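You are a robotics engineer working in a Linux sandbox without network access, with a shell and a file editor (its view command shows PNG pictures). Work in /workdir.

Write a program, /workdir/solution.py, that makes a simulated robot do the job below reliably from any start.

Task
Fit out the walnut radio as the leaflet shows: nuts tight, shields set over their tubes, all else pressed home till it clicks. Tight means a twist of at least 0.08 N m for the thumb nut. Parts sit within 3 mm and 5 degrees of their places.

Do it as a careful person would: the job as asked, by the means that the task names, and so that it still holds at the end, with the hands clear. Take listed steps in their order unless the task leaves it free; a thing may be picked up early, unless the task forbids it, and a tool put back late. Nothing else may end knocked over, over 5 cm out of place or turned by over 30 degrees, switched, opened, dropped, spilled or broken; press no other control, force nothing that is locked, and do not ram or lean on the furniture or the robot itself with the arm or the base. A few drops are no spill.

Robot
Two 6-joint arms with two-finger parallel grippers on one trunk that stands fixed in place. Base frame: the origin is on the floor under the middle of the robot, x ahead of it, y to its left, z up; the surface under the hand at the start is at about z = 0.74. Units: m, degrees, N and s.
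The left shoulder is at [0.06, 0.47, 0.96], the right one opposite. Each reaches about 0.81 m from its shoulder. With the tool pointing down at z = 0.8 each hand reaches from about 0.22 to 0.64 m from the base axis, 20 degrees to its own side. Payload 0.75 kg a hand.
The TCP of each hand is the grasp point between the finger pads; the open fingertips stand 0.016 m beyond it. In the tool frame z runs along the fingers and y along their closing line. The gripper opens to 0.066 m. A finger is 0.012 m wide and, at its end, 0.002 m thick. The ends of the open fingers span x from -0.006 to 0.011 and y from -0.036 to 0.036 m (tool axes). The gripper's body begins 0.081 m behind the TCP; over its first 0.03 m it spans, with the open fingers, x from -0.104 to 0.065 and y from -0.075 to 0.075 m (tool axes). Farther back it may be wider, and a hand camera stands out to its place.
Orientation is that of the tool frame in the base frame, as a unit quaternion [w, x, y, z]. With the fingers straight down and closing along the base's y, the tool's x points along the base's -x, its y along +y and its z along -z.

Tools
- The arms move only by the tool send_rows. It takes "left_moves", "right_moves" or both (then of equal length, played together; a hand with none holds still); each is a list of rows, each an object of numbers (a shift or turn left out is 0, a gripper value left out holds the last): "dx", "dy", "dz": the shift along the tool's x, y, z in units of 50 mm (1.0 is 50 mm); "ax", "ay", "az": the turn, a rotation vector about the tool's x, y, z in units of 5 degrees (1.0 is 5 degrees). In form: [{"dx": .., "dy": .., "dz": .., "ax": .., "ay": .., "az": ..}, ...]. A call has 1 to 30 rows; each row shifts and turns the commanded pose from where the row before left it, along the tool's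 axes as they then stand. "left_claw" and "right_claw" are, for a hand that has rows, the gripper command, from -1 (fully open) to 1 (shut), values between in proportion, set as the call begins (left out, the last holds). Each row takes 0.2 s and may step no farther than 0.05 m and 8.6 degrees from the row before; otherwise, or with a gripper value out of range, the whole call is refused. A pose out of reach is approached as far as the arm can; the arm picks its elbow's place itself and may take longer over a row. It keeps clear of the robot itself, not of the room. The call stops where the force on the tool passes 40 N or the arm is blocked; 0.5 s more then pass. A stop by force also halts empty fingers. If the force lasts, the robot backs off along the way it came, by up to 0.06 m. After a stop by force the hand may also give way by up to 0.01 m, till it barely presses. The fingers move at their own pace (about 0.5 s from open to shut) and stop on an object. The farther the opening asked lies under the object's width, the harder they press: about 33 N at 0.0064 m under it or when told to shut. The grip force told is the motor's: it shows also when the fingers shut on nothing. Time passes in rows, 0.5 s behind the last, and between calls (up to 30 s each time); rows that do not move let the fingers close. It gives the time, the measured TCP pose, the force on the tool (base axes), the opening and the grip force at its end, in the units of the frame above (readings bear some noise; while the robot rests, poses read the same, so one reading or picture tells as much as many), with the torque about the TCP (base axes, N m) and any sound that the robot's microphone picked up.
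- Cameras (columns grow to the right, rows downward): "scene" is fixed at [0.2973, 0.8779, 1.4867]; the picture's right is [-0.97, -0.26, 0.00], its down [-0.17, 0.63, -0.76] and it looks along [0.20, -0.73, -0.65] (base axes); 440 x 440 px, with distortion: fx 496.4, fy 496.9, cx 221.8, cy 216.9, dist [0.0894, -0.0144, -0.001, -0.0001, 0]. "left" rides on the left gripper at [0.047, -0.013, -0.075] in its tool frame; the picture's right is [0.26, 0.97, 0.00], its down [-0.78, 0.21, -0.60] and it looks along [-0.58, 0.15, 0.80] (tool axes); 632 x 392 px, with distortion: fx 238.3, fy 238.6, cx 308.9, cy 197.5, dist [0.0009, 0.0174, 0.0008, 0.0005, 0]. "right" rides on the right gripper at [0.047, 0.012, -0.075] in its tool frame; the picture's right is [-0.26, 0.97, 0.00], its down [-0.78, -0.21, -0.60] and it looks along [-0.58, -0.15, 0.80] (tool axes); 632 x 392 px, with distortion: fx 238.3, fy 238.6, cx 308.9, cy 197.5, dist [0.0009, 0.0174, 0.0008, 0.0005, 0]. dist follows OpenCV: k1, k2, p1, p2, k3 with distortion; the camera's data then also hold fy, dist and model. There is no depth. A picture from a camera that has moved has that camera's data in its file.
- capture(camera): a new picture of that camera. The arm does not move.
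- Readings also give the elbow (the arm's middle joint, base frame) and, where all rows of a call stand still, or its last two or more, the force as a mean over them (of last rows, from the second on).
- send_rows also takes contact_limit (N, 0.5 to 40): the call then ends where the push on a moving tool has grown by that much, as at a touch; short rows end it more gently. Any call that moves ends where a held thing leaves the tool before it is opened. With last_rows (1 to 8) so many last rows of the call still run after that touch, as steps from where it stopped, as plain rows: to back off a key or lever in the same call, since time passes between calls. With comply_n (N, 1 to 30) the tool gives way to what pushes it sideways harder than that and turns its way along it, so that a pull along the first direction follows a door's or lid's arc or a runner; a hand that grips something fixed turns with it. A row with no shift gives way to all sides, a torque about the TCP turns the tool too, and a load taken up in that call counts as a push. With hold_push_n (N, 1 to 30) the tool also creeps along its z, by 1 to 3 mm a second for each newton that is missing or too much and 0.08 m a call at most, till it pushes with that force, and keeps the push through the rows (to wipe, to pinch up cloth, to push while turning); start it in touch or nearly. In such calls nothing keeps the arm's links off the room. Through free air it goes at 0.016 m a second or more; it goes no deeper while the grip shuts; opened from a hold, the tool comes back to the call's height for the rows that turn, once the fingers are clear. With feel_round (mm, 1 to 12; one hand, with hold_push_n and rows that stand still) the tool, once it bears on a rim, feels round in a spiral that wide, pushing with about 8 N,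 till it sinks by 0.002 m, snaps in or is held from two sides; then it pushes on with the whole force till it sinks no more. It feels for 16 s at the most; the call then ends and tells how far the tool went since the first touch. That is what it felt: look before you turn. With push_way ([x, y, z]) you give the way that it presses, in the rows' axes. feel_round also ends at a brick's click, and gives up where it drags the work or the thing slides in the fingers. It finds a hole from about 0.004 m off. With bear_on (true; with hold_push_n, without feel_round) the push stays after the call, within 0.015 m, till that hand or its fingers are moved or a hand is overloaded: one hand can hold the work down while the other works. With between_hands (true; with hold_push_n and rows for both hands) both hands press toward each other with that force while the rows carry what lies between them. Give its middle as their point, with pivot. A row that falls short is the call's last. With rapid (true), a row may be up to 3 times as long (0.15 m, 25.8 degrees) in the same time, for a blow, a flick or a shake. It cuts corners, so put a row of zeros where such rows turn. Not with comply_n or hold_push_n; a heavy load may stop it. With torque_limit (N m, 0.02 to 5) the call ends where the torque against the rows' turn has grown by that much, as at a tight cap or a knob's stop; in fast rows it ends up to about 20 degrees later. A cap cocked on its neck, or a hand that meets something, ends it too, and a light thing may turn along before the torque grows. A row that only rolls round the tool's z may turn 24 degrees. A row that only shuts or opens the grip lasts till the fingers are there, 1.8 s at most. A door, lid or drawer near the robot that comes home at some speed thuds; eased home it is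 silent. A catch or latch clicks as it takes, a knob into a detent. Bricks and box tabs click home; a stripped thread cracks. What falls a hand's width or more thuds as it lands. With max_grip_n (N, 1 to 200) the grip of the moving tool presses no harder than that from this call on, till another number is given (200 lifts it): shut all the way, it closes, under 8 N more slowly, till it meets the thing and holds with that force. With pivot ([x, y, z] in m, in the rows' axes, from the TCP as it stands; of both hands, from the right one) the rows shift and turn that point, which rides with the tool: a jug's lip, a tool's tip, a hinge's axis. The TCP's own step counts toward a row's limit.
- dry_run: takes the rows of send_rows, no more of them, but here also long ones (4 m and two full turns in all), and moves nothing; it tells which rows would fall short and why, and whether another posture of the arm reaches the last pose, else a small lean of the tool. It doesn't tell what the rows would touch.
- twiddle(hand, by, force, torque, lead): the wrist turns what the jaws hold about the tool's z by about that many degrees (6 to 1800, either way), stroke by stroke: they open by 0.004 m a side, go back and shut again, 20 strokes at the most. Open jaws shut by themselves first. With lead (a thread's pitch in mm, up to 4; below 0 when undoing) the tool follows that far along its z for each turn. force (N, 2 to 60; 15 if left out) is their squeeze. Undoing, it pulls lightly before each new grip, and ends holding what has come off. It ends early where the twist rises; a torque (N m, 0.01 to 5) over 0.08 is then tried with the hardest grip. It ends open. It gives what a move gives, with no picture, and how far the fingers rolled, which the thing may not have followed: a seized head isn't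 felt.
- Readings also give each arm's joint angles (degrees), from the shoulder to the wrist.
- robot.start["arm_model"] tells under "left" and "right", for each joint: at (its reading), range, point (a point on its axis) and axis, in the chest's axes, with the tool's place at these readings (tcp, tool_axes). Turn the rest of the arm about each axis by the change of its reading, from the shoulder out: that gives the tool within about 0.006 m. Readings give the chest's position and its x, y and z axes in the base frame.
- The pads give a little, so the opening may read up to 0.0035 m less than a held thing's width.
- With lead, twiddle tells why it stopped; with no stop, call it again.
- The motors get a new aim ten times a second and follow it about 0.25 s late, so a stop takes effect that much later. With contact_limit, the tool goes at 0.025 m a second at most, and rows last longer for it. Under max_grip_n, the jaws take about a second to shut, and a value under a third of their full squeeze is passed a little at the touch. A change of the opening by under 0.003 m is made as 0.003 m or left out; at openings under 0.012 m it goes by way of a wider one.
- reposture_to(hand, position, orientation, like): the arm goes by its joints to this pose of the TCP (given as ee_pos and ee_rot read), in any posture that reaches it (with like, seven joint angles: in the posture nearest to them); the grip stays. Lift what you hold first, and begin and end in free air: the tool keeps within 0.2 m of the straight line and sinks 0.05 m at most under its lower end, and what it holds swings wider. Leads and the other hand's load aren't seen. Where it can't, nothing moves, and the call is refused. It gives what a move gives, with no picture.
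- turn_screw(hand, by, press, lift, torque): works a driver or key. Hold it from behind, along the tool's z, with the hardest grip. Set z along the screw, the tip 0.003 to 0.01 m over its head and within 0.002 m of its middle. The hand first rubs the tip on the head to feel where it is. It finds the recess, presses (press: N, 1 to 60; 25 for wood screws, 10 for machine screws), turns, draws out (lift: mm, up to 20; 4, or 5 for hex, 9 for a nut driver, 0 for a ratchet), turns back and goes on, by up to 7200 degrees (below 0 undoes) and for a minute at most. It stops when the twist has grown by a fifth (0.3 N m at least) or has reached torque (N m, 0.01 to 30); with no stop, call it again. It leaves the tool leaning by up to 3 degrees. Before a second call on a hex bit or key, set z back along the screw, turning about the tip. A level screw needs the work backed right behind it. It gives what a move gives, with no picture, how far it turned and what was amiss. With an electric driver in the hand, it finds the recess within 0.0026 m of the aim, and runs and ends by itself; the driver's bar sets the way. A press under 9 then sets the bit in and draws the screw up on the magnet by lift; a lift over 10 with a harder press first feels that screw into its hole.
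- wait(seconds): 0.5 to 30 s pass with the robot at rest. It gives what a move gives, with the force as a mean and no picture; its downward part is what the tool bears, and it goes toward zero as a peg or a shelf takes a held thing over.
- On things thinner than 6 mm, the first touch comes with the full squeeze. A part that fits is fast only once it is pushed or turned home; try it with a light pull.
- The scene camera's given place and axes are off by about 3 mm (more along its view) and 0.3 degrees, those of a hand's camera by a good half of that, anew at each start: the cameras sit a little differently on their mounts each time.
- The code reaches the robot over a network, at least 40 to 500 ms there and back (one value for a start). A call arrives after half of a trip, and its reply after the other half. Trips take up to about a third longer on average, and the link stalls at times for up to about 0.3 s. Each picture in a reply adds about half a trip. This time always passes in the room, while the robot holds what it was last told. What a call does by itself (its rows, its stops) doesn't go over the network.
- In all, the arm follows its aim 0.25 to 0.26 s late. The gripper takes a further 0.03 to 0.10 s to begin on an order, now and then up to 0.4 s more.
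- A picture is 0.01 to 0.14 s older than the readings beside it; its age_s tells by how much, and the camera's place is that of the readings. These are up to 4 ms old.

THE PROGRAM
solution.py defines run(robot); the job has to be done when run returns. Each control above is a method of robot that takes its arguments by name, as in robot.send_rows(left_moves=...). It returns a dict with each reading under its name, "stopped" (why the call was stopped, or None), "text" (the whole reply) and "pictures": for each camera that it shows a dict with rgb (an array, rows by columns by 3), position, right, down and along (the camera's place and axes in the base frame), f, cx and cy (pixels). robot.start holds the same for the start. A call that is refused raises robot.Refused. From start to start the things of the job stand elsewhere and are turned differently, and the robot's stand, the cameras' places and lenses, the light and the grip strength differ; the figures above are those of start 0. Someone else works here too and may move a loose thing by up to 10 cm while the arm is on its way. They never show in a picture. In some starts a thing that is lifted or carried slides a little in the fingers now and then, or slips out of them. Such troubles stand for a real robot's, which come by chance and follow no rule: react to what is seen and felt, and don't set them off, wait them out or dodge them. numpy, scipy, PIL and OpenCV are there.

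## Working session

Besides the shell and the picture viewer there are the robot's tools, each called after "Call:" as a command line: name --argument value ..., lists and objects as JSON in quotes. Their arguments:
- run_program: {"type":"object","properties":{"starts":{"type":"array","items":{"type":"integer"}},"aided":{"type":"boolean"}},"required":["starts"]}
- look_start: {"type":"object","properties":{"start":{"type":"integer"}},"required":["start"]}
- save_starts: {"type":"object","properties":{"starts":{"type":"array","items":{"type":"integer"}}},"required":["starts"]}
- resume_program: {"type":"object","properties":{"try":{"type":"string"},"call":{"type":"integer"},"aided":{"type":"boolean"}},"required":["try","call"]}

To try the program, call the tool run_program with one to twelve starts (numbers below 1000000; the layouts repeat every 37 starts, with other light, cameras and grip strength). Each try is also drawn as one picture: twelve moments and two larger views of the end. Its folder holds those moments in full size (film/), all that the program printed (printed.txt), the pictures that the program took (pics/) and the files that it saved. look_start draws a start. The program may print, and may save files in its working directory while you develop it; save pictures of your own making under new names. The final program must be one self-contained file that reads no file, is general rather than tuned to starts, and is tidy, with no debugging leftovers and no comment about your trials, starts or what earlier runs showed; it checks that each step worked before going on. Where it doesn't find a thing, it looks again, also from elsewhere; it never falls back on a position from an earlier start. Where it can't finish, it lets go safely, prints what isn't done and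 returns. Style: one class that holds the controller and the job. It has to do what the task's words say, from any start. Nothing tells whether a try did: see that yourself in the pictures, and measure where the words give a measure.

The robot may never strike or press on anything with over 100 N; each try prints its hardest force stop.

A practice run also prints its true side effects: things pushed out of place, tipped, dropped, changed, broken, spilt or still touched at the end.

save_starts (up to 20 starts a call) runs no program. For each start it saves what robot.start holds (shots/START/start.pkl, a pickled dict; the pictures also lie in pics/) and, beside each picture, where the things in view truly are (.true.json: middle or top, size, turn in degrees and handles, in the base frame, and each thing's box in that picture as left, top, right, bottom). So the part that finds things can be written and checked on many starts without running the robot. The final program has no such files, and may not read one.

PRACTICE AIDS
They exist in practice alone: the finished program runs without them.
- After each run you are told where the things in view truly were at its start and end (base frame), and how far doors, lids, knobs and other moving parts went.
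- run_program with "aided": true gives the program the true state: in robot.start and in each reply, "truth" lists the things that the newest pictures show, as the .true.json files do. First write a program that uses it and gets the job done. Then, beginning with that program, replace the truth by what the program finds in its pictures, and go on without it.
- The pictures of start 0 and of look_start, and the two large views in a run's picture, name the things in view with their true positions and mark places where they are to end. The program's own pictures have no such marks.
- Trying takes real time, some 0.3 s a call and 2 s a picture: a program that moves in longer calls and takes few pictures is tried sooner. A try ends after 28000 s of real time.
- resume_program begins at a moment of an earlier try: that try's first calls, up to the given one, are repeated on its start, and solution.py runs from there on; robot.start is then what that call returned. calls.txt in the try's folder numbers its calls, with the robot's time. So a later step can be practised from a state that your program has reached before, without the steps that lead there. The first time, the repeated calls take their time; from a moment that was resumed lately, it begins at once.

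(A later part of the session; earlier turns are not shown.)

```bash
cd /workdir && cat src/f_plan.py
```

```text
    # ------------------------------------------------------------ planning

    def room(self, points, floor=True):
        """How far each point lies from all that stands on the table and, with floor, from it and the robot's stand."""
        local = carry(inverse(self.radio()), points)
        gaps = gap_beyond(np.c_[np.abs(local[:, :2]) - CABINET, local[:, 2]])
        if self.leaflet is not None:
            local, corner = carry(inverse(self.leaflet), points), LEAFLET[3]
            before = local @ unit(np.cross(corner, (0, 1, 0)))
            gaps = np.minimum(gaps, gap_beyond(np.c_[before, np.abs(local) - corner]))
        if floor:
            gaps = np.min([gaps, points[:, 2] - TABLE, np.maximum(points[:, 0] - STAND_FRONT, points[:, 2] - STAND_TOP)], 0)
        for part in self.parts:
            if part is not self.load:
                local, shape = carry(inverse(part.frame), points), part.kind.shape
                near = np.linalg.norm(local - shape.middle, axis=1) < shape.span + 0.05
                if near.any():
                    gaps[near] = np.minimum(gaps[near], gap_to(shape, local[near]))
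        return gaps

    def strain(self, hand, tool, opening, shifts=()):
        """How awkward a pose is, with the ways along these shifts from it; infinite out of reach."""
        poses = [tool] + [shifted(tool, share * shift) for shift in shifts for share in (0.5, 1)]
        if not all(self.reaches(hand, each) for each in poses):
            return np.inf
        gaps = np.min([self.room(carry(each, hand_points(round(opening, 3)))) for each in poses], 0)
        gaps[:12] += 12 * MM
        if gaps.min() < -2 * MM:
            return np.inf
        every = np.array([self.readings_for(hand, each) for each in poses])
        joints, straightest, spare = every[0] / DEG, every[:, 2].min() / DEG, np.minimum(every - JOINT_LOW, JOINT_HIGH - every).min() / DEG
        return ((max(0, 14 - gaps.min() / MM) / 4) ** 2 + (max(0, 60 - joints[2]) / 14) ** 2 + (max(0, 38 - straightest) / 6) ** 2
                + (max(0, 35 - joints[4]) / 14) ** 2 + (joints[3] / 70) ** 2 + (max(0, 6 - spare) / 2) ** 2)

    def holding(self, hand, point, tilt, swing):
        """The tool's pose with its pads at a point, leaning by tilt and swung off the arm's plane."""
        axes = attitude(self.bearing(hand, point) + swing, tilt)
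        return pose(point - axes @ PAD, axes)

    def best_hold(self, hand, kind, foot, tilt, rise=0.0):
        """The least awkward way to hold a part that stands on this point, this much above its usual grip."""
        holds = []
        for swing in np.arange(-90, 91, 5 if kind.bent else 15) * DEG:
            tool = self.holding(hand, foot + (kind.grip + rise) * UP, tilt, swing)
            strain = self.strain(hand, tool, kind.width + 0.014, (retreat(kind, tool), (kind.above - kind.home + 0.032) * UP))
            holds.append(Record(cost=strain + (swing / (50 * DEG)) ** 2 + (tilt / (35 * DEG)) ** 2 + rise / MM,
                                hand=hand, tilt=tilt, swing=swing, rise=rise, axes=tool[:3, :3]))
        return min(holds, key=lambda hold: hold.cost)

    def plan_carry(self, parts, goal, rises=(0.0,)):
        """Picks the part and the hold that bring one of these parts to a point best."""
        kind, plans = parts[0].kind, [Record(cost=np.inf)]
        for hand, tilt, rise in product(HANDS, TILTS[:None if kind.bent else -2], rises):
            put = self.best_hold(hand, kind, goal, tilt, rise)
            for part in parts if put.cost < min(plan.cost for plan in plans) else ():
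                hold = self.best_hold(hand, kind, part.frame[:3, 3], tilt, rise)
                plans.append(Record(cost=put.cost + hold.cost, part=part, hold=hold, goal=goal))
        return min(plans, key=lambda plan: plan.cost)

    def free_spots(self, kind):
        """Points on the table where a part can be stood, those that both hands reach best first."""
        spots = grid((0.05, 0.025), (0.36, 0.04), 0) + (0.375, 0.01, TABLE)
        spots = spots[self.room(spots + 0.1 * UP, floor=False) > 0.03]
        spots = spots[self.room(spots + 0.01 * UP, floor=False) > kind.shape.radius + 0.012]
        spots = [spot for spot in spots if all(np.linalg.norm(spot - board) > 0.075 for board in self.boards)]
        return sorted(spots, key=lambda spot: max(np.linalg.norm(spot - shoulder) for shoulder in self.shoulder.values()))

    def plan_relay(self, parts, goal):
        """The best first leg of a way to a point by a stop on the table; its cost is that of both legs."""
        kind, plans = parts[0].kind, [Record(cost=np.inf)]
        for spot in self.free_spots(kind)[:4]:
            plan = self.plan_carry(parts, spot, (0.0, min(kind.shape.height - kind.grip - 4 * MM, 7 * MM)))
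            plan.cost += self.plan_carry([Record(kind=kind, frame=pose(spot))], goal).cost
            plans.append(plan)
        return min(plans, key=lambda plan: plan.cost)

    def plan_screwing(self, point):
        """The hand, the tilt and the swing to either side that turn a nut best."""
        plans = []
        for hand, tilt in product(HANDS, np.arange(10, 56, 5) * DEG):
            strain = 0
            for swing in np.arange(0, 71, 5) * DEG:
                strain = max(strain, *(self.strain(hand, self.holding(hand, point, tilt, side * swing), 0.03) for side in (1, -1)))
                plans.append((strain + (tilt / (25 * DEG)) ** 2 + 10 / (swing + 1e-3), hand, tilt, swing))
        return min(plans)[1:]

    def plan_stroke(self, horn, angle):
        """The tilt and the swings of the stroke that turns the horn farthest by this angle."""
        point, strokes = carry(horn.frame, horn.kind.grip * UP), [(0, 0, 0, 0)]
        swings = np.sign(angle) * np.arange(-85, 86, 5) * DEG
        for tilt in np.arange(30, 71, 5) * DEG:
            tools = [self.holding(self.hand, point, tilt, swing) for swing in swings]
            entering = [self.strain(self.hand, tool, horn.kind.width + 0.016, [retreat(horn.kind, tool)]) for tool in tools]
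            for first in np.flatnonzero(np.array(entering) < 9):
                steps = min(int(np.ceil(abs(angle) / (5 * DEG))), len(swings) - 1 - first)
                free = [self.reaches(self.hand, tool, 40 * DEG) for tool in tools[first + 1:first + 1 + steps]] + [False]
                turned = min(abs(angle), free.index(False) * 5 * DEG)
                worth = turned / DEG + 20 * (turned == abs(angle)) - 2 * entering[first] - tilt / (8 * DEG)
                strokes.append((worth, tilt, swings[first], swings[first] + np.sign(angle) * turned))
        return max(strokes)[1:]

    def swept_points(self):
        """Points on the hand and on what it holds, in the tool frame."""
        points = hand_points(round(self.opening(), 3))[::3]
        return np.vstack([points, carry(self.load.held, self.load.kind.shape.rims[::5, :3])]) if self.load else points

    def raised(self, tool, floor):
        """The pose lifted till nothing hangs below floor, and drawn in as far as the arm needs for that."""
        lift = max(0, floor - carry(tool, self.swept_points())[:, 2].min()) * UP
        inward = -about_z(self.bearing(self.hand, tool[:3, 3]))[:, 0]
        options = [shifted(tool, lift + back * inward) for back in np.arange(0, 0.2, 0.005)]
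        return next((option for option in options if self.reaches(self.hand, option, 30 * DEG)), tool)

    def crossing(self, start, end):
        """The joint readings from one pose to another, and how far (degrees) the load is tipped on the way.
        The horn, which is top-heavy, stays as upright as a bent wrist allows; else each joint turns evenly."""
        first, last = self.readings_for(self.hand, start), self.readings_for(self.hand, end)
        count = int(np.abs((last - first) / (np.array([3.5, 3.5, 4, 7, 7, 7]) * DEG)).max()) + 2
        if not (self.load and self.load.kind.bent):
            return list(np.linspace(first, last, count)), 0
        way, tipped = [], 0
        for twist in np.linspace(0, twist_between(start, end), count):
            leaning = [self.readings_for(self.hand, nudged(nudged(start, twist), (0, 0, 0, 0, lean * DEG, 0))) for lean in range(40)]
            lean = np.argmax([joints[4] > 17 * DEG and abs(joints[3]) < JOINT_HIGH[3] for joints in leaning])
            way.append(leaning[lean])
            tipped = max(tipped, lean)
        return way, tipped

    def travel(self, goal, **options):
        """Moves to a pose over whatever stands between, no higher than needed."""
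        if not self.reaches(self.hand, goal):
            raise RuntimeError("it is out of reach")
        here, points, ways = self.tool(), self.swept_points(), []
        for floor in np.arange(0.86, 1.07, 0.025):
            up, over = self.raised(here, floor), self.raised(goal, floor)
            across, tipped = self.crossing(up, over)
            gap = min(self.room(carry(self.tool_at(self.hand, joints), points)).min() for joints in across)
            ways.append((min(gap, 0.03) - tipped * MM, self.line(here, up) + across[1:] + self.line(over, goal, 0.02)))
            if ways[-1][0] > 0.024:
                break
        self.drive(max(ways, key=lambda way: way[0])[1], **options)

    def facing(self, position, tilt, swing=0, roll=0):
        """A pose of the working hand; angles in degrees, with y, swing and roll as for the left hand."""
        side = 1 if self.hand == "left" else -1
        position = np.multiply(position, (1, side, 1))
        axes = attitude(self.bearing(self.hand, position) + side * swing * DEG, tilt * DEG)
        return pose(position, axes @ about_z(side * roll * DEG))

    def park(self):
        self.travel(self.facing((0.33, 0.45, 1.05), 10))

    def use(self, hand):
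        if hand != self.hand:
            self.park()
            self.hand = hand
```

```bash
cd /workdir && cat src/g_job.py src/z_run.py
```

```text
    # ------------------------------------------------------------ picking up and putting down

    def measure_standing(self, part, reach):
        """Looks for a part that stands within reach of where it is thought to be."""
        fit = self.sight(self.look(), part, [part.frame], grid((reach, MM), (reach, MM), (2 * MM, 2 * MM)),
                         [3 * MM, 3 * MM, 2 * MM, 0.3 * DEG, 0.3 * DEG, 5 * DEG if part.kind.bent and part.seat is None else 1e-4])
        if not fit.good:
            raise RuntimeError("it isn't where it was seen")
        part.frame = fit.frame

    def measure_load(self, view, doubt=0.3, margin=0.11, jolted=False):
        """Measures how the load sits in the fingers, within this doubt (mm and degrees) of how it sat.
        If that fits the picture better by margin, it is taken to have slid or swung between them;
        a tall part may swing far when it is jolted, and the horn by its own weight."""
        part, tool, pads = self.load, self.tool_at(view.hand, view.joints), pose(PAD)
        swing = 45 if part.kind.bent else 24 if jolted and part.kind.shape.height > 0.05 else 9
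        frame, spread = tool @ part.held, np.array([MM, MM, MM, DEG, DEG, DEG if part.kind.bent else 1e-4])
        guesses = [tool @ nudged(pads, (0, 0, 0, 0, angle, 0)) @ inverse(pads) @ part.held
                   for angle in grid((swing * DEG, 3 * DEG))[:, 0]]
        firm = self.sight(view, part, [frame], grid(0, 0, 0), doubt * spread)
        loose = self.sight(view, part, guesses, grid((6 * MM, MM), 0, (6 * MM, MM)) @ tool[:3, :3].T, 2 * spread)
        fit = loose if loose.worth > max(firm.worth + margin, 0.7) else firm
        if fit.share > 0.35:
            part.held = inverse(tool) @ fit.frame
        return fit

    def grasp(self, part, tilt, swing, rise=0.0):
        """Grips a standing part, looking at it twice on the way in. The tool leans more if the reach needs it."""
        kind = part.kind

        def near(share):
            point = carry(part.frame, (kind.grip + rise) * UP)
            tools = [self.holding(self.hand, point, tilt + more, swing) for more in np.arange(0, 12) * DEG]
            tool = next((tool for tool in tools if self.reaches(self.hand, tool)), tools[0])
            return shifted(tool, share * retreat(kind, tool))

        self.travel(near(1), **self.jaws(kind.width + 0.016))
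        self.measure_standing(part, 0.016)
        try:
            self.go(near(0.55), 0.01)
            self.measure_standing(part, 0.005)
            self.go(near(0.1), 0.006)
            self.settle(near(0), PAD, 1.3 * MM, 1.5 * MM)
            self.grip(0, max_grip_n=200)
            if abs(self.opening() - kind.width) > 4.5 * MM:
                raise RuntimeError("the fingers didn't close on it")
        except RuntimeError:
            self.grip(kind.width + 0.016)
            self.go(near(1), 0.008)
            raise
        held = inverse(self.tool()) @ part.frame
        part.held, self.load = shifted(held, (0, -carry(held, kind.grip * UP)[1], 0)), part

    def take(self, part, hold):
        self.use(hold.hand)
        self.anchor()
        self.grasp(part, hold.tilt, hold.swing, hold.rise)
        self.shift(0.04 * UP)
        self.measure_load(self.look(), 1.5, margin=0.05)

    def load_hold(self, foot):
        """The best way to stand the load on a point, as it now sits in the fingers."""
        x, _, z = self.load.held[:3, 2]
        return self.best_hold(self.hand, self.load.kind, foot, np.arctan2(-x, -z))

    def upright(self, axes, foot):
        """The tool's pose near these axes that holds the load upright with its foot at a point."""
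        held = self.load.held
        axes = turn(np.cross(axes @ held[:3, 2], UP)) @ axes
        return pose(foot - axes @ held[:3, 3], axes)

    def let_go(self):
        """Takes the strain off the load, opens the fingers and lifts them clear."""
        part = self.load
        self.follow([self.joints[self.hand]], push=2)
        frame, self.load = self.tool() @ part.held, None
        part.frame = pose(frame[:3, 3], about_z(yaw_of(frame)))
        if part.seat is not None:
            self.seat(part, part.seat[:2, 3] / MM, part.kind.rest, yaw_of(frame))
        self.grip(part.kind.width + 0.014)
        self.shift(retreat(part.kind, self.tool()))

    def set_down(self, spots):
        """Stands the load on the handiest of these points."""
        hold, spot = min(((self.load_hold(spot), spot) for spot in spots), key=lambda option: option[0].cost)
        self.travel(self.upright(hold.axes, spot + 0.03 * UP))
        self.measure_load(self.look(), jolted=True)
        self.go(self.upright(hold.axes, spot + 5 * MM * UP), 0.006)
        self.follow(self.line(self.tool(), self.upright(hold.axes, spot - 3 * MM * UP), 2 * MM), push=0.5)
        part = self.load
        self.let_go()
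        part.frame[2, 3] = spot[2]

    # ------------------------------------------------------------ putting a part in its place

    def load_height(self):
        return carry(self.tool(), self.load.held[:3, 3])[2] - PANEL

    def lower(self, axes, at, offset):
        """Lowers the load into its place, with a wiggle if it catches; tells whether it went in.
        Held up, the soft arm pushes outward, so the aim draws back as it passes below the rim."""
        rim = self.place(at, self.load.kind.entry)
        frame = about_z(self.bearing(self.hand, rim)) * MM

        def over(depth, angle=0.0, wiggle=0.0):
            out, aside = 1.3 * wiggle * np.cos(angle) - 0.3 * max(depth - 0.5, 0), 2.5 * wiggle * np.sin(angle)
            return self.upright(axes, rim + frame @ (offset[0] + out, offset[1] + aside, -depth))

        self.settle(over(-2.5), self.load.held[:3, 3], 0.7 * MM, 2 * MM)
        for way in ([over(depth) for depth in (-1, 0.5, 2, 3.5, 5)],
                    [over(6.5, angle, 1) for angle in np.linspace(np.pi, 5 * np.pi, 13)] + [over(6.5)]):
            self.follow([self.readings_for(self.hand, tool) for tool in way], push=0.1)
            if self.load_height() < self.load.kind.entry - 3.5 * MM:
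                return True
        return False

    def sink(self, tool):
        """Lets the load down to this pose, in which it rests; tells by a look whether it got there."""
        level = self.load.kind.rest + 3.5 * MM
        self.follow(self.line(self.tool(), tool, 3 * MM), push=0.3)
        if self.load_height() > level - MM:
            self.follow([self.readings_for(self.hand, tool)], push=5)
        self.measure_load(self.look(), margin=0.16)
        return self.load_height() < level

    def set_in(self, at, tries):
        """Steers the load over its place and lowers it in. If it lands on the rim, it is lifted and tried again."""
        kind = self.load.kind
        axes = self.load_hold(self.place(at, kind.home)).axes

        def over(height):
            return self.upright(axes, self.place(at, height))

        self.travel(over(kind.above + 0.03))
        for height in sorted({kind.above + 0.014, kind.above + 0.006, kind.entry + 0.006}, reverse=True):
            view = self.look()
            self.measure_load(view)
            if not kind.bent:
                self.follow_radio(view)
            self.go(over(height), 0.006)
        for attempt, offset in enumerate(tries):
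            view = self.look()
            self.measure_load(view, margin=0.07 if attempt else 0.11, jolted=attempt > 0)
            self.learn_panel(view)
            if self.lower(axes, at, offset) and self.sink(over(kind.rest)):
                self.seat(self.load, at, kind.rest)
                return
            self.drive(self.line(self.tool(), over(kind.entry + 5 * MM), 4 * MM))
        self.drive(self.line(self.tool(), over(kind.above + 0.02), 0.008))
        raise RuntimeError("it won't go into its place")

    def draw_radio(self, at):
        """Draws the radio a little toward its front by the bare shaft at this place, with one finger behind it.
        The pull slants toward the middle, which turns the radio more and shifts it less, and a little upward."""
        slant = yaw_of(self.radio()) + np.sign(at[1]) * 25 * DEG
        way, point = -about_z(slant)[:, 0], self.place(at, SHAFT_GRIP)
        holds = [(hand, attitude(slant + side * 90 * DEG, tilt)) for hand, side, tilt in product(HANDS, (1, -1), TILTS)]
        hand, axes = min(holds, key=lambda hold: hold[1][2, 2] + self.strain(hold[0], pose(point - hold[1] @ PAD, hold[1]), 0.024, [0.03 * way]))
        self.use(hand)

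        def over(height):
            return pose(self.place(at, SHAFT_GRIP + height) - axes @ PAD, axes)

        self.travel(over(0.03), **self.jaws(0.024))
        self.follow_radio(self.look())
        self.go(over(0.006), 0.006)
        self.settle(over(0), PAD, 1.5 * MM, 1.5 * MM)
        self.grip(0, max_grip_n=200)
        force, drawn, stopped = 13, 0.0, None
        while drawn < 0.012 and force < 24 and not stopped:
            stopped = self.follow([self.readings_for(hand, shifted(over(0), (drawn + 0.005) * way))], force, way + 0.3 * UP)
            before, drawn = drawn, (self.tool() - over(0))[:3, 3] @ way
            force += 2 * (drawn < before + 2.5 * MM)
        self.anchor()
        self.grip(0.024)
        self.shift(0.12 * UP)
        self.find_radio(forget=True)

    def make_room(self, parts):
        """Draws the radio forward, by a few centimetres at most, while these parts all stand too close behind it to be gripped."""
        for _ in range(7):
            x, y, _ = carry(inverse(self.radio()), [part.frame[:3, 3] for part in parts]).T
            moved = twist_between(self.first_radio, self.radio())
            bare = [at for name, at in STEPS if name in ("dial", "knob") and not self.seated(name, at)]
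            if (not bare or x.min() < CABINET[0] or np.hypot(*moved[:2]) > 0.03 or abs(moved[5]) > 20 * DEG
                    or any(self.best_hold(hand, part.kind, part.frame[:3, 3], tilt).cost < 8
                           for part, hand, tilt in product(parts, HANDS, TILTS)) or np.abs(y).min() > CABINET[1] + 0.02):
                return
            self.draw_radio(min(bare, key=lambda at: abs(at[1] * MM - y[0])))

    def fetch(self, name, at):
        """Takes up a part so that it can go to its place, by way of the table if one hold won't do for both."""
        parts = [part for part in self.parts if part.name == name and part.seat is None]
        if not parts:
            raise RuntimeError("it isn't to be seen")
        self.make_room(parts)
        goal = self.place(at, parts[0].kind.home)
        plan = self.plan_carry(parts, goal)
        if plan.cost > 12 and not parts[0].kind.bent:
            relay = self.plan_relay(parts, goal)
            if relay.cost + 3 < plan.cost:
                self.take(relay.part, relay.hold)
                self.set_down([relay.goal])
                plan = self.plan_carry([relay.part], goal)
        if plan.cost > 150:
            raise RuntimeError("no hand can bring it to its place")
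        self.take(plan.part, plan.hold)

    # ------------------------------------------------------------ making it fast

    def clicks_owed(self):
        """How many clicks the step at hand still lacks: its own, and one for each part that came out again."""
        return 1 + sum(sound.count("pop") - sound.count("snap") for sound in self.sounds)

    def press(self):
        """Presses the load down, harder each time and following it if it slides, till it clicks; then eases off."""
        start = self.tool()
        for push in (8, 14, 20, 26, 30, 33, 33):
            sunk = start[2, 3] - self.tool()[2, 3]
            stopped = self.follow([self.readings_for(self.hand, shifted(start, -(sunk + 1.5 * MM) * UP))], push=push)
            if stopped or self.clicks_owed() < 1 or sunk > 8 * MM:
                break
        self.follow([self.joints[self.hand]] * 5, push=np.linspace(3 if stopped else push, 3, 6)[1:])

    def arc(self, point, tilt, first, last):
        """The joint readings that swing the pads about the upright through a point."""
        swings = np.linspace(first, last, int(abs(last - first) / (7 * DEG)) + 2)[1:]
        return [self.readings_for(self.hand, self.holding(self.hand, point, tilt, swing)) for swing in swings]

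    def swing_about(self, point):
        """How far the tool is now swung off the arm's plane through a point."""
        x, y = self.tool()[:2, 1]
        return (np.arctan2(-x, y) - self.bearing(self.hand, point) + np.pi) % (2 * np.pi) - np.pi

    def screw(self, nut, at):
        """Turns a nut down stroke by stroke, till it shows at the foot of its stud and its twist has
        stopped two strokes. The looks between also follow the radio, which creeps under the strokes."""
        hand, tilt, swing = self.plan_screwing(self.place(at, nut.kind.home + nut.kind.grip))
        self.use(hand)
        above = self.holding(hand, self.place(at, nut.kind.rest + 0.034), tilt, 0)
        self.travel(above, **self.jaws(0.03))
        stops = 0
        for _ in range(int(2 * NUT_TURNS * np.pi / swing / 3)):
            height = self.inspect(nut)
            if height > nut.kind.home + 0.8 * MM:
                stops = 0
            if stops >= 2:
                return
            point = self.place(at, height + 7 * MM)

            def swung(last, **options):
                return self.follow(self.arc(point, tilt, self.swing_about(point), last), **options) or ""

            self.go(self.holding(hand, point, tilt, 0), 0.006)
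            for _ in range(3):
                swung(swing, pause=3, **self.jaws(0.03))
                stopped = swung(-swing, push=2, pause=5, max_grip_n=NUT_GRIP, torque_limit=NUT_TWIST, **self.jaws(0))
                stops += "torque" in stopped
                if stops > 2 or "force" in stopped:
                    break
            swung(0, pause=3, **self.jaws(0.03))
            self.go(above, 0.008)
        raise RuntimeError("it doesn't get tight")

    def horn_angle(self, horn):
        """Looks at the horn from above; returns how far it has still to turn. It goes the long way
        round, which keeps its bell off the hand."""
        foot = horn.frame[:3, 3]
        point = foot - 0.17 * about_z(self.bearing(self.hand, foot))[:, 0]
        self.travel(self.raised(self.holding(self.hand, np.r_[point[:2], 1.07], 10 * DEG, 0), PANEL), **self.jaws(FULL_OPENING))
        view = self.look()
        self.learn_panel(view, (8, 5, 3, 2))
        for reach in (30, 180):
            guesses = [horn.frame @ pose(rotation=about_z(yaw)) for yaw in grid((reach * DEG, 2 * DEG))[:, 0]]
            fit = self.sight(view, horn, guesses, grid((2 * MM, MM), (2 * MM, MM), 0), [MM, MM, MM, 0.5 * DEG, 0.5 * DEG, 3 * DEG])
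            if fit.score + fit.share > 0.88:
                self.seat(horn, DRIVER_CUP, horn.kind.rest, yaw_of(fit.frame))
                return (np.pi - yaw_of(horn.seat) + 1) % (2 * np.pi) - 1
        raise RuntimeError("it isn't where it was put")

    def turn_horn(self, horn):
        """Turns the horn in its socket till its bell faces the front, and presses it home."""
        for _ in range(9):
            angle = self.horn_angle(horn)
            if abs(angle) < 3 * DEG and self.clicks_owed() < 1:
                return
            tilt, first, last = self.plan_stroke(horn, angle + (self.clicks_owed() < 1) * np.sign(angle) * 2 * DEG)
            self.grasp(horn, tilt, first)
            self.follow(self.arc(carry(self.tool(), PAD), tilt, first, last), push=4)
            if abs(angle) < 15 * DEG:
                self.press()
            self.let_go()
        raise RuntimeError("it won't turn and click")

    def seat(self, part, at, height, yaw=0.0):
        """Notes that a part stands in its place, and so moves with the radio."""
        part.seat = pose((at[0] * MM, at[1] * MM, height), about_z(yaw - yaw_of(self.radio())))
        part.frame = self.radio() @ part.seat

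    def inspect(self, part, reach=6 * MM):
        """Makes sure by a look that a part stands in its place; returns its foot's height over the panel."""
        view = self.look()
        self.follow_radio(view, 0.3)
        fit = self.sight(view, part, [part.frame], grid((2 * MM, MM), (2 * MM, MM), (reach, MM)), [MM, MM, 2 * MM, DEG, DEG, 1e-4])
        if not fit.good:
            raise RuntimeError("it doesn't show in its place")
        return fit.frame[2, 3] - PANEL

    def revisit(self, part):
        """Looks from close by whether a part that was let go in its place is still there. If not, it is loose again."""
        kind = part.kind
        foot = part.frame[:3, 3] + (kind.shape.height - kind.grip + 0.025) * UP
        hold = min((self.best_hold(hand, kind, foot, tilt) for hand, tilt in product(HANDS, TILTS)), key=lambda hold: hold.cost)
        self.use(hold.hand)
        self.travel(self.holding(hold.hand, foot + kind.grip * UP, hold.tilt, hold.swing), **self.jaws(kind.width + 0.016))
        try:
            self.inspect(part, 0.018)
        except RuntimeError:
            part.seat = None
            raise

    def fasten(self, part, at):
        """Presses or screws a part home that has been set in its place, and lets it go."""
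        clicks = part.name not in ("nut", "shield")
        if not self.load and not part.kind.bent:
            self.revisit(part)
        if clicks and not part.kind.bent and self.clicks_owed() > 0:
            if not self.load:
                hold = self.plan_carry([part], part.frame[:3, 3]).hold
                self.use(hold.hand)
                self.grasp(part, hold.tilt, hold.swing)
                if np.linalg.norm(part.frame[:3, 3] - self.place(at, part.kind.rest)) > 5 * MM:
                    part.seat = None
                    self.shift(0.03 * UP)
                    raise RuntimeError("it stood on the rim")
            self.press()
        if self.load:
            self.let_go()
        if part.name == "nut":
            self.screw(part, at)
        if part.kind.bent:
            self.turn_horn(part)
        if clicks and self.clicks_owed() > 0:
            raise RuntimeError("it didn't click")
        self.seat(part, at, part.kind.home, yaw_of(part.frame))
        self.inspect(part)

    # ------------------------------------------------------------ the job

    def free_hand(self):
        """Lets go of the load in its place or on the table; the horn goes back to where it stood."""
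        if self.load and abs(self.opening() - self.load.kind.width) > 5 * MM:
            self.load = None
        if self.load and self.load.seat is not None:
            self.let_go()
        elif self.load:
            self.set_down([self.load.frame[:3, 3]] if self.load.kind.bent else self.free_spots(self.load.kind))

    def recover(self, attempt):
        """Gets ready to try a step again. The horn can't stand on the table, so it stays in the hand."""
        self.sag[self.hand] = SAG.copy()
        self.anchor()
        if self.load and self.load.kind.bent and self.load.seat is None and self.opening() > self.load.kind.width - 5 * MM:
            return
        self.free_hand()
        self.find_radio(forget=True)
        self.survey(attempt)
        self.find_leaflet()

    def seated(self, name, at):
        """The part of this name that stands at this place, if there is one."""
        return next((part for part in self.parts if part.name == name and part.seat is not None
                     and np.allclose(part.seat[:2, 3], np.multiply(at, MM))), None)

    def fit(self, name, at):
        """Does one step of the leaflet, trying again where something goes wrong."""
        self.sounds.clear()
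        for attempt in range(ATTEMPTS):
            try:
                if attempt:
                    self.recover(attempt)
                if not self.seated(name, at):
                    if not self.load:
                        self.fetch(name, at)
                    self.set_in(at, np.roll(RETRY_OFFSETS, -4 * attempt, 0)[:6])
                self.fasten(self.seated(name, at), at)
                return
            except (RuntimeError, self.robot.Refused) as trouble:
                self.report(f"{name}: {trouble}")
        raise RuntimeError(f"the {name} can't be fitted")

    def prepare(self):
        for self.hand in HANDS[::-1]:
            self.anchor()
        for self.hand in HANDS[::-1]:
            self.go(self.facing((0.33, 0.45, 1.05), 10))
        for hand in HANDS:
            self.use(hand)
            self.calibrate()
        self.first_radio = self.radio()
        self.find_leaflet()
        self.survey()

    def report(self, text):
        print(text)

    def finish(self):
        """Leaves the working hand empty and clear of the bench."""
        try:
            if self.load:
                self.anchor()
                self.free_hand()
            self.park()
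        except (RuntimeError, self.robot.Refused) as trouble:
            self.report(f"The hand couldn't be taken clear: {trouble}")

    def work(self):
        try:
            self.prepare()
            for name, at in STEPS:
                self.fit(name, at)
                self.done += 1
        except (RuntimeError, self.robot.Refused) as trouble:
            self.report(f"Stopped, as {trouble}. Not fitted: " + ", ".join(name for name, _ in STEPS[self.done:]))
        self.finish()


def run(robot):
    RadioFitter(robot).work()
```

```bash
cd /workdir && cat exp/dbg.py exp/f1.py exp/ck.py mk.sh t30.py; grep -n "STEP shield" runs/040_start50/log.txt | head
```

```text
np.set_printoptions(precision=1, suppress=True, linewidth=200)
class Dbg(RadioFitter):
    def __init__(s, robot):
        s.n = 0; s.latest = []; s.at = (0, 0); s.brief = []; s.logf = None
        super().__init__(robot)
    def p(s, *a):
        with open('log.txt', 'a') as f: print('%4d' % s.robot.calls, *a, file=f)
    def b(s, *a): s.brief.append(' '.join(map(str, a))); s.p('##', *a)
    def look(s):
        r = s.robot.capture(camera=s.hand); shot = r['pictures'][s.hand]; t = r.get('truth') or []
        if isinstance(t, dict): t = t.get('things', sum([v if isinstance(v, list) else v.get('things', []) for v in t.values()], []))
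        s.latest = t
        view = s.view_of(s.hand, shot, s.opening()); s.n += 1; view.n = s.n
        ps = [(p.name, p.frame, getattr(p, 'held', None) if p is s.load else None) for p in s.parts]
        shot = dict(shot); shot['jpg'] = cv2.imencode('.jpg', shot.pop('rgb'), [cv2.IMWRITE_JPEG_QUALITY, 97, cv2.IMWRITE_JPEG_SAMPLING_FACTOR, cv2.IMWRITE_JPEG_SAMPLING_FACTOR_444])[1]
        pickle.dump(dict(hand=s.hand, shot=shot, opening=s.opening(), belief=s.belief, doubt=s.doubt, truth=s.latest, ps=ps), open('v%03d.pkl' % s.n, 'wb'))
        return view
    def ft(s): h = s.hand; return 'F%s T%.2f w%.1f g%.0f' % (np.round(s.state[h + '_ft_force']).astype(int), s.state[h + '_wrist_torque'][2], s.opening() * 1e3, s.state[h + '_finger_force'])
    def note(s, r):
        super().note(r)
        extra = [l for l in r['text'].split('\n') if not l.startswith(('t:', 'left_', 'right_', 'chest', 'stops so far')) and 'joints allow' not in l]
        if extra:
            s.p('>>', ' | '.join(extra)[:130])
            if (r.get('stopped') and 'torque' not in r['stopped']) or r.get('heard', 'snap') != 'snap': s.b('>>', s.robot.calls, str(r.get('stopped') or r.get('heard'))[:60])
    def sight(s, view, part, guesses, shifts, *a):
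        r = super().sight(view, part, guesses, shifts, *a); frame = guesses[len(guesses) // 2]
        t = 'w%.2f sc%.2f sh%.2f d%s lean%s%s' % (r.worth, r.score, r.share, (r.frame - frame)[:3, 3] * 1e3, np.degrees(r.frame[:2, 2]), ' yaw %.1f' % np.degrees(yaw_of(r.frame) - yaw_of(s.radio())) if part.kind.bent else '')
        if part is s.load and len(shifts) == 1: s.firm = t
        else: s.p(' v%d' % view.n, part.name, 'HELD %s |' % s.firm if part is s.load else '', t)
        return r
    def learn_panel(s, view, *a):
        T = inverse(s.radio()) @ s.tool_at(view.hand, view.joints); r = super().learn_panel(view, *a)
        s.p(' panel v%d' % view.n, r.good, '%.2f n%d' % (r.share, r.count), 'tool shift', (inverse(s.radio()) @ s.tool_at(view.hand, view.joints) - T)[:3, 3] * 1e3); return r
    def settle(s, tool, point, *a, **k):
        n = s.robot.calls; s.misses = []; s.goal = tool, point
        try: super().settle(tool, point, *a, **k)
        finally: s.p(' settled in', s.robot.calls - n, *s.misses); s.goal = None
    goal = None
    def drive(s, way, **k):
        super().drive(way, **k)
        if s.goal: s.misses.append((carry(s.tool(), s.goal[1]) - carry(*s.goal)) * 1e3); s.p('   dq', ((s.joints[s.hand] - way[-1]) / DEG * 100).round().astype(int), ((s.sag[s.hand] - SAG) / DEG * 100).round().astype(int))
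    def anchor(s):
        T = s.tool(); super().anchor(); s.p(' anchor', (s.tool() - T)[:3, 3] * 1e3, ((s.sag[s.hand] - SAG) / DEG * 100).round().astype(int))
    def off(s):
        P = inverse(s.radio()) @ s.tool() @ s.load.held
        return np.r_[P[:3, 3] * 1e3 - (*s.at, 0), np.degrees(P[:2, 2])]
    def follow(s, way, push=0., *a, **k):
        r = super().follow(way, push, *a, **k)
        push = np.ravel(push)[-1]
        if push and s.load: s.p(' pushed', push, s.off(), s.ft())
        elif push: s.p(' pads', (carry(inverse(s.radio()) @ s.tool(), PAD) * 1e3 - (*s.at, 0)), s.ft())
        return r
    def lower(s, axes, at, offset):
        r = super().lower(axes, at, offset); s.p('LOWER', s.load.name, offset, r)
        if not r: s.b('miss', s.load.name)
        return r
    def sink(s, tool):
        r = super().sink(tool)
        if not r: s.b('stuck', s.load.name, '%.1f' % (s.load_height() * 1e3))
        return r
    def measure_load(s, view, *a, **k):
        H = s.load.held; r = super().measure_load(view, *a, **k); D = twist_between(pose(PAD), s.load.held @ inverse(H) @ pose(PAD))
        if np.linalg.norm(D[:3]) > 2.5 * MM or abs(D[4]) > 3 * DEG: s.b('slid', 'v%d' % view.n, s.load.name, '%.0f,%.0f,%.0f' % (D[0] * 1e3, D[2] * 1e3, D[4] / DEG))
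        return r
    def take(s, part, hold):
        s.p('TAKE', part.name, hold.hand, part.frame[:3, 3] * 1e3, 'cost %.1f tilt %.0f swing %.0f rise %.0f' % (hold.cost, hold.tilt / DEG, hold.swing / DEG, hold.rise * 1e3)); super().take(part, hold)
    def draw_radio(s, at):
        super().draw_radio(at); m = twist_between(s.first_radio, s.radio()); s.b('drawn', m[:2] * 1e3, '%.1f' % (m[5] / DEG))
    def set_down(s, spots):
        s.b('set down', s.load.name); super().set_down(spots)
    def plan_screwing(s, *a):
        r = super().plan_screwing(*a); s.p('SCREW', r[0], r[1] / DEG, r[2] / DEG); return r
    def plan_stroke(s, horn, angle):
        r = super().plan_stroke(horn, angle); s.p('STROKE', angle / DEG, np.array(r) / DEG); return r
    def search(s, views, kind):
        r = super().search(views, kind); got = []
        for sc, F in sorted(r, key=lambda c: -c[0]):
            if len(got) < 6 and sc > .12 and all(np.linalg.norm(F[:2, 3] - g[1:]) > .03 for g in got): got.append(np.r_[sc, F[:2, 3]])
        s.p(' search', [k for k in KINDS if KINDS[k] is kind][0], ' '.join('%.2f(%.3f,%.3f)' % tuple(g) for g in got)); return r
    def survey(s, *a):
        n = s.n; t = time.process_time(); super().survey(*a); s.b('survey', 'v%d-%d' % (n + 1, s.n), len(s.parts), '%.0fs' % (time.process_time() - t))
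    def find_leaflet(s):
        super().find_leaflet(); s.p('LEAFLET', None if s.leaflet is None else (s.leaflet[:2, 3] * 1e3, yaw_of(s.leaflet) / DEG))
    def inspect(s, part, *a):
        r = super().inspect(part, *a); s.p('INSPECT', part.name, '%.1f' % (r * 1e3)); return r
    def report(s, t): s.b('TROUBLE', s.robot.calls, str(t)[:60])
    def result(s, name, at):
        s.look(); R = [x for x in s.latest if 'walnut' in x['name']]
        if not R: return
        F = inverse(pose((*R[0]['centre'][:2], PANEL), about_z((R[0]['yaw'] + 90) * DEG)))
        for x in s.latest:
            q = carry(F, (*x['centre'][:2], x['foot_top_z'][0])) * 1e3 - (*at, 0)
            if x['name'].endswith(name) and (np.hypot(*q[:2]) < 15 or name == 'horn'): s.p('TRUE', name, q, x['yaw'] - R[0]['yaw'])
    def job(s, upto=99, cks=True):
        try:
            if not s.parts: s.prepare(); checkpoint(s, '00')
            for name, at in STEPS[s.done:upto]:
                s.at = at; s.p('STEP', s.done, name, at, 't=%.0f' % s.state['t']); s.fit(name, at); s.done += 1; s.result(name, at); checkpoint(s, '%02d' % s.done)
            s.park()
        except RuntimeError as e: s.b('GAVE UP', str(e)[:50]); s.finish()
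        finally:
            print('done', s.done, ';'.join(s.brief)[-1200:]); pickle.dump(dict(belief=s.belief), open('log.pkl', 'wb'))
def run(robot):
    begin(Dbg, robot).job()

import pickle, base64, time, zlib
class Count:
    def __init__(s, robot, n=0): s.r, s.calls = robot, n; s.start = robot.start; s.Refused = robot.Refused
    def __getattr__(s, name):
        f = getattr(s.r, name)
        def g(**k):
            s.calls += 1; return f(**k)
        return g
def checkpoint(s, name):
    d = {k: v for k, v in s.__dict__.items() if k not in ('robot', 'log', 'latest', 'panel_edges', 'cups', 'shapes', 'views')}
    d['state'] = {k: v for k, v in s.state.items() if k != 'pictures'}
    pickle.dump((s.robot.calls, d), open('ck_%s.pkl' % name, 'wb'))
def begin(cls, robot):
    if not CK: return cls(Count(robot))
    n, d, start = pickle.loads(zlib.decompress(base64.b64decode(CK)))
    c = Count(robot, n); c.start = start; s = cls(c); s.__dict__.update(d)
    for p in s.parts: p.kind = KINDS[p.name]
    if s.first_radio is None: s.first_radio = s.radio()
    return s
#!/bin/bash
# mk.sh exp [run ckname]
cd /workdir; cat src/[a-y]_*.py > core.py
if [ -n "$1" ]; then cat core.py exp/ck.py exp/${DBG:-dbg}.py exp/$1.py > solution.py
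python3 - "$2" "$3" <<'P'
import sys,pickle,zlib,base64,glob
ck=''
if sys.argv[1]:
    run='runs/'+sys.argv[1]
    n,d=pickle.load(open(f'{run}/ck_{sys.argv[2]}.pkl','rb')); st=pickle.load(open('shots/0/start.pkl','rb')); st.pop('pictures')
    ck=base64.b64encode(zlib.compress(pickle.dumps((n,d,st)))).decode(); print(run,'call',n)
open('solution.py','a').write('\nCK = %r\n'%ck)
P
fi
from dv import *
import sys
run=sys.argv[1]; ks=[int(k) for k in sys.argv[2].split(',')]; name=sys.argv[3] if len(sys.argv)>3 else 'horn'
ims=[]
for k in ks:
    f,v=loadv(run,k)
    cam=f.camera(v); sets=[]
    for p in f.parts:
        if p.name==name:
            F=inverse(cam)@(f.tool_at(v.hand,v.joints)@p.held if p is f.load else p.frame)
            e=outline_of(p.kind.shape,inverse(F)[:3,3]); sets.append((pixels(v,carry(F,e[:,:3])),(0,255,0)))
    im=show(v,sets,s=1.3); cv2.putText(im,str(k),(5,20),0,.7,(0,255,255),2); ims.append(im)
    R=[x for x in v.truth if name in x['name']]
    for x in R: print(k,x['name'],x['centre'],x['yaw'],x.get('foot_top_z'),{a:b for a,b in x.items() if a not in('name','centre','yaw','foot_top_z','box','size')})
sheet(ims,2)
```

```bash
cd /workdir && awk '/STEP.*shield/{c++} c>=2' runs/040_start50/log.txt | cut -c1-260 | head -60; sed -n 420,470p runs/040_start50/calls.txt | cut -c1-220
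```

```text
 418 STEP 7 shield (68, 122) t=1192
 418 TAKE shield left [726. 352. 740.] cost 3.8 tilt 32 swing 0 rise 0
 419  anchor [ 0.3 -0.2  0.8] [  4   2 -23  -3  -4   2]
 421  v103 shield  w1.02 sc0.59 sh0.81 d[-3.6 -1.7  0.6] lean[ 0.1 -0. ]
 423  v104 shield  w1.09 sc0.62 sh0.81 d[ 0.1 -0.  -0. ] lean[ 0. -0.]
 425    dq [ -7   0   6  27   7 -42] [  3  32 -11  -8  -9   9]
 425  settled in 1 [-0.5 -0.1 -0.5]
 428  v105 shield HELD w1.00 sc0.55 sh0.82 d[ 1.3 -0.6 -0.4] lean[ 0.8 -0.1] | w1.00 sc0.55 sh0.82 d[ 1.3 -0.6 -0.4] lean[ 0.8 -0.1]
 429 >> heard: thud | stopped in row 7 (left hand): the held thing left the tool; the commanded pose is now the measured one
 429 ## >> 429 stopped in row 7 (left hand): the held thing left the tool; 
 430  anchor [-0.5  0.1  0.9] [  2   7 -21  -8 -10   7]
 430 ## TROUBLE 430 shield: stopped in row 7 (left hand): the held thing left th
 431  anchor [-0.  -0.   0.2] [0 0 0 0 0 0]
 433  panel v106 True 0.93 n374 tool shift [-0.2  1.1  0. ]
 458  search horn 0.30(0.651,-0.272) 0.12(0.468,-0.131)
 458  search knob 0.47(0.546,-0.227) 0.44(0.579,-0.173) 0.13(0.663,-0.308)
 458  search shield 0.23(0.798,0.289) 0.17(0.768,0.286) 0.16(0.480,0.208) 0.14(0.372,0.415) 0.14(0.618,-0.104) 0.13(0.612,-0.341)
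 458  search dial 0.46(0.483,-0.203) 0.43(0.342,-0.086) 0.16(0.765,-0.074) 0.14(0.756,-0.023) 0.14(0.768,0.076) 0.14(0.774,-0.326)
 458  search green coil 0.47(0.366,0.424)
 458  search driver 0.29(0.639,-0.167) 0.19(0.471,-0.203) 0.18(0.345,-0.095) 0.18(0.534,-0.227) 0.17(0.756,0.181) 0.16(0.369,0.421)
 458  search red coil 0.57(0.603,0.457)
 458  search yellow coil 0.48(0.468,0.460)
 458 ## survey v107-118 17 40s
 459 LEAFLET (array([720.7,  45.2]), np.float64(0.0))
 459 TAKE shield left [798. 289. 740.] cost 23.4 tilt 60 swing -15 rise 0
 461  anchor [0. 0. 0.] [-2 17  8 -4  5 -1]
 464  v119 shield  w0.11 sc0.07 sh0.08 d[-7.1  0.6 -1.7] lean[0. 0.]
 464 ## TROUBLE 464 shield: it isn't where it was seen
 465  anchor [-0.3 -0.4 -0.6] [0 0 0 0 0 0]
 467  panel v120 True 0.86 n441 tool shift [0.3 1.1 0. ]
 517  search horn 0.33(0.648,-0.272) 0.18(0.561,-0.119) 0.16(0.456,-0.128) 0.15(0.510,-0.119) 0.14(0.615,-0.116)
 517  search knob 0.54(0.546,-0.227) 0.50(0.579,-0.173) 0.20(0.501,0.268) 0.12(0.657,-0.278)
 517  search shield 0.21(0.807,0.286) 0.20(0.483,0.205) 0.20(0.504,-0.104) 0.20(0.561,-0.098) 0.16(0.765,0.286) 0.14(0.468,-0.122)
 517  search dial 0.52(0.483,-0.200) 0.46(0.342,-0.086) 0.19(0.474,-0.113) 0.18(0.630,-0.110) 0.17(0.765,-0.074) 0.17(0.795,0.343)
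 517  search green coil 0.49(0.366,0.424)
 517  search driver 0.29(0.639,-0.167) 0.22(0.480,0.205) 0.19(0.465,-0.200) 0.18(0.531,-0.227) 0.18(0.345,-0.098) 0.17(0.756,0.181)
 517  search red coil 0.61(0.603,0.457)
 517  search yellow coil 0.52(0.468,0.463)
 517 ## survey v121-144 17 85s
 518 LEAFLET (array([724.2,  45.2]), np.float64(0.0))
 518 ## TROUBLE 518 shield: no hand can bring it to its place
 519  anchor [-0.5  0.6  1.3] [0 0 0 0 0 0]
 521  panel v145 True 0.86 n440 tool shift [-0.  -0.7  0. ]
 592  search horn 0.33(0.648,-0.272) 0.17(0.567,-0.119) 0.15(0.462,-0.128) 0.15(0.507,-0.119) 0.14(0.615,-0.116) 0.13(0.729,-0.110)
 592  search knob 0.54(0.546,-0.227) 0.50(0.579,-0.173) 0.13(0.663,-0.308)
 592  search shield 0.23(0.504,-0.104) 0.21(0.480,0.202) 0.21(0.816,0.277) 0.18(0.564,-0.098) 0.17(0.765,0.286) 0.15(0.468,-0.125)
 592  search dial 0.51(0.483,-0.203) 0.45(0.342,-0.086) 0.20(0.765,-0.077) 0.19(0.474,-0.113) 0.19(0.792,0.340) 0.18(0.648,-0.107)
 592  search green coil 0.46(0.360,0.421)
 592  search driver 0.31(0.633,-0.164) 0.21(0.480,0.205) 0.19(0.756,0.178) 0.19(0.471,-0.200) 0.19(0.531,-0.227) 0.18(0.345,-0.098)
 592  search red coil 0.62(0.603,0.457)
 592  search yellow coil 0.50(0.468,0.463)
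 592 ## survey v146-179 17 115s
 593 LEAFLET (array([724.5,  45. ]), np.float64(0.0))
 593 ## TROUBLE 593 shield: no hand can bring it to its place
 594  anchor [-0.5 -0.8  2.8] [0 0 0 0 0 0]
 596  panel v180 True 0.83 n382 tool shift [ 1.2 -0.7  0.1]
 667  search horn 0.33(0.648,-0.272) 0.17(0.564,-0.119) 0.16(0.462,-0.128) 0.16(0.507,-0.119) 0.14(0.615,-0.116) 0.14(0.729,-0.110)
 667  search knob 0.53(0.546,-0.227) 0.51(0.579,-0.173) 0.14(0.663,-0.308)
 667  search shield 0.24(0.504,-0.104) 0.22(0.480,0.202) 0.21(0.819,0.277) 0.18(0.564,-0.098) 0.16(0.765,0.286) 0.15(0.468,-0.125)
 667  search dial 0.52(0.483,-0.200) 0.47(0.342,-0.086) 0.20(0.765,-0.077) 0.19(0.471,-0.116) 0.19(0.792,0.340) 0.18(0.627,-0.110)
420 1199.3 s send_rows
421 1199.5 s capture
422 1202.0 s send_rows
423 1202.3 s capture
424 1204.8 s send_rows
425 1206.8 s send_rows
426 1208.4 s send_rows
427 1211.1 s send_rows
428 1211.4 s capture
429 1214.3 s send_rows
430 1215.2 s reposture_to
431 1216.2 s reposture_to
432 1219.6 s send_rows
433 1219.9 s capture
434 1226.1 s send_rows
435 1226.3 s capture
436 1229.7 s send_rows
437 1230.0 s capture
438 1233.5 s send_rows
439 1233.7 s capture
440 1237.3 s send_rows
441 1237.5 s capture
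442 1240.7 s send_rows
443 1240.9 s capture
444 1244.8 s send_rows
445 1245.1 s capture
446 1249.7 s send_rows
447 1253.4 s send_rows
448 1253.7 s capture
449 1257.0 s send_rows
450 1257.3 s capture
451 1260.8 s send_rows
452 1261.0 s capture
453 1264.6 s send_rows
454 1264.8 s capture
455 1268.0 s send_rows
456 1268.2 s capture
457 1272.1 s send_rows
458 1272.4 s capture
459 1302.8 s capture
460 1335.9 s send_rows
461 1336.9 s reposture_to
462 1343.7 s send_rows
463 1345.1 s send_rows
464 1345.3 s capture
465 1346.6 s reposture_to
466 1351.2 s send_rows
467 1351.5 s capture
468 1357.4 s send_rows
469 1357.7 s capture
470 1361.0 s send_rows
```

```bash
cd /workdir && cat dv.py | head -60; sed -n 429p runs/040_start50/calls.txt; tail -30 runs/040_start50/printed.txt | cut -c1-400; python3 t30.py 040_start50 105,107,110,119 shield
```

```text
from core import *
import pickle,glob,json,time
np.set_printoptions(precision=4,suppress=True,linewidth=200)
def fitter(n):
    return RadioFitter(Record(start=pickle.load(open(f'shots/{n}/start.pkl','rb'))))
def show(view,sets,s=2,gamma=.7,crop=None):
    im=cv2.resize(((np.clip(view.image,0,255)/255.)**gamma*255).astype('uint8'),None,fx=s,fy=s,interpolation=cv2.INTER_CUBIC)
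    for uv,col in sets:
        for u in uv:
            if np.abs(u).max()<2000: cv2.circle(im,tuple(np.round(((u+.5)*s-.5)*16).astype(int)),12,col,-1,cv2.LINE_AA,4)
    if crop is not None:
        c,r=crop; im=cv2.getRectSubPix(im,(int(2*r*s),int(2*r*s)),(float(c[0]*s),float(c[1]*s)))
    return np.ascontiguousarray(im[::-1,::-1,::-1])
def sheet(ims,cols,name='v/a.png'):
    h=max(i.shape[0] for i in ims); w=max(i.shape[1] for i in ims); M=np.zeros((h*((len(ims)+cols-1)//cols),w*cols,3),'uint8')
    for k,i in enumerate(ims): M[k//cols*h:k//cols*h+i.shape[0],k%cols*w:k%cols*w+i.shape[1]]=i
    cv2.imwrite(name,M)
def loadv(run,k,f=None,final=False):
    n=int(run.split('start')[-1]); d=pickle.load(open(f'runs/{run}/v{k:03d}.pkl','rb'))
    if 'jpg' in d['shot']: d['shot']['rgb']=cv2.imdecode(d['shot']['jpg'],1)
    f=f or fitter(n if n<20 else 0); f.belief=pickle.load(open(f'runs/{run}/log.pkl','rb'))['belief'] if final else d['belief']; f.doubt=d['doubt']; f.parts=[Record(name=n,kind=KINDS[n],frame=F,held=H,seat=None) for n,F,H in d.get('ps',[])]; f.load=next((p for p in f.parts if p.held is not None),None); f.hand=d['hand']
    v=f.view_of(d['hand'],d['shot'],d['opening']); v.truth=d['truth']; v.k=k; v.opening=d['opening']; return f,v
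def ortho(f,v,z,x=(.25,.85),y=(-.55,.65),res=.001):
    X,Y=np.meshgrid(np.arange(x[1],x[0],-res),np.arange(y[1],y[0],-res),indexing='ij')
    P=carry(inverse(f.camera(v)),np.stack([X,Y,0*X+z],-1)); im=sample(v.image,pixels(v,P)); im[~in_sight(v,P,v.fingers)]*=.3
    im=np.ascontiguousarray(np.clip(im,0,255).astype('uint8')[...,::-1])
    for a in np.arange(np.ceil(x[0]*10)/10,x[1],.1): r=int((x[1]-a)/res); cv2.line(im,(0,r),(9999,r),(255,200,0),1); cv2.putText(im,'%.1f'%a,(2,r-2),0,.4,(255,255,0))
    for a in np.arange(np.ceil(y[0]*10)/10,y[1],.1): r=int((y[1]-a)/res); cv2.line(im,(r,0),(r,9999),(255,200,0),1); cv2.putText(im,'%.1f'%a,(r+2,12),0,.4,(255,255,0))
    return im
def plot(series,name='v/a.png',W=640,H=400,cols=3):
    ims=[]
    for title,sets in series:
        im=np.full((H,W,3),255,'uint8'); A=np.vstack([np.c_[s[0],s[1]] for s in sets]); lo,hi=A.min(0),A.max(0)+1e-9
        tr=lambda P:np.round(np.c_[45+(P[:,0]-lo[0])/(hi[0]-lo[0])*(W-55),H-25-(P[:,1]-lo[1])/(hi[1]-lo[1])*(H-45)]).astype(int)
        for k in range(6):
            v=lo+(hi-lo)*k/5; p=tr(v[None])[0]; cv2.line(im,(p[0],20),(p[0],H-25),(220,)*3); cv2.line(im,(45,p[1]),(W-10,p[1]),(220,)*3)
            cv2.putText(im,'%.3g'%v[0],(p[0]-15,H-8),0,.4,(0,0,0)); cv2.putText(im,'%.3g'%v[1],(2,p[1]+4),0,.4,(0,0,0))
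        for s,c in zip(sets,[(200,0,0),(0,0,200),(0,150,0),(0,150,200),(150,0,150),(0,0,0)]*3):
            P=tr(np.c_[s[0],s[1]])
            if len(s)>2: cv2.polylines(im,[P.astype('int32')],False,c,1,cv2.LINE_AA)
            for p in P: cv2.circle(im,tuple(map(int,p)),2,c,-1)
        cv2.putText(im,title,(50,14),0,.5,(0,0,0)); ims.append(im)
    sheet(ims,cols,name)
429 1214.3 s send_rows
done 7 survey v12-23 17 53s;slid v59 tube 1,-3,-2;>> 429 stopped in row 7 (left hand): the held thing left the tool; ;TROUBLE 430 shield: stopped in row 7 (left hand): the held thing left th;survey v107-118 17 40s;TROUBLE 464 shield: it isn't where it was seen;survey v121-144 17 85s;TROUBLE 518 shield: no hand can bring it to its place;survey v146-179 17 115s;TROUBLE 593 shield: no hand can bring 
105 tube shield [0.603, 0.106, 0.85] -149.0 [0.8, 0.9] {'tilt': 0}
105 tube shield [0.719, 0.349, 0.82] -106.0 [0.77, 0.87] {'tilt': 1}
107 tube shield [0.603, 0.106, 0.85] -149.0 [0.8, 0.9] {'tilt': 0}
107 tube shield [0.825, 0.331, 0.764] -98.0 [0.733, 0.795] {'tilt': 90}
110 tube shield [0.603, 0.106, 0.85] -149.0 [0.8, 0.9] {'tilt': 0}
110 tube shield [0.825, 0.331, 0.764] -98.0 [0.733, 0.795] {'tilt': 90}
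119 tube shield [0.603, 0.106, 0.85] -149.0 [0.8, 0.9] {'tilt': 0}
119 tube shield [0.825, 0.331, 0.764] -98.0 [0.733, 0.795] {'tilt': 90}
```

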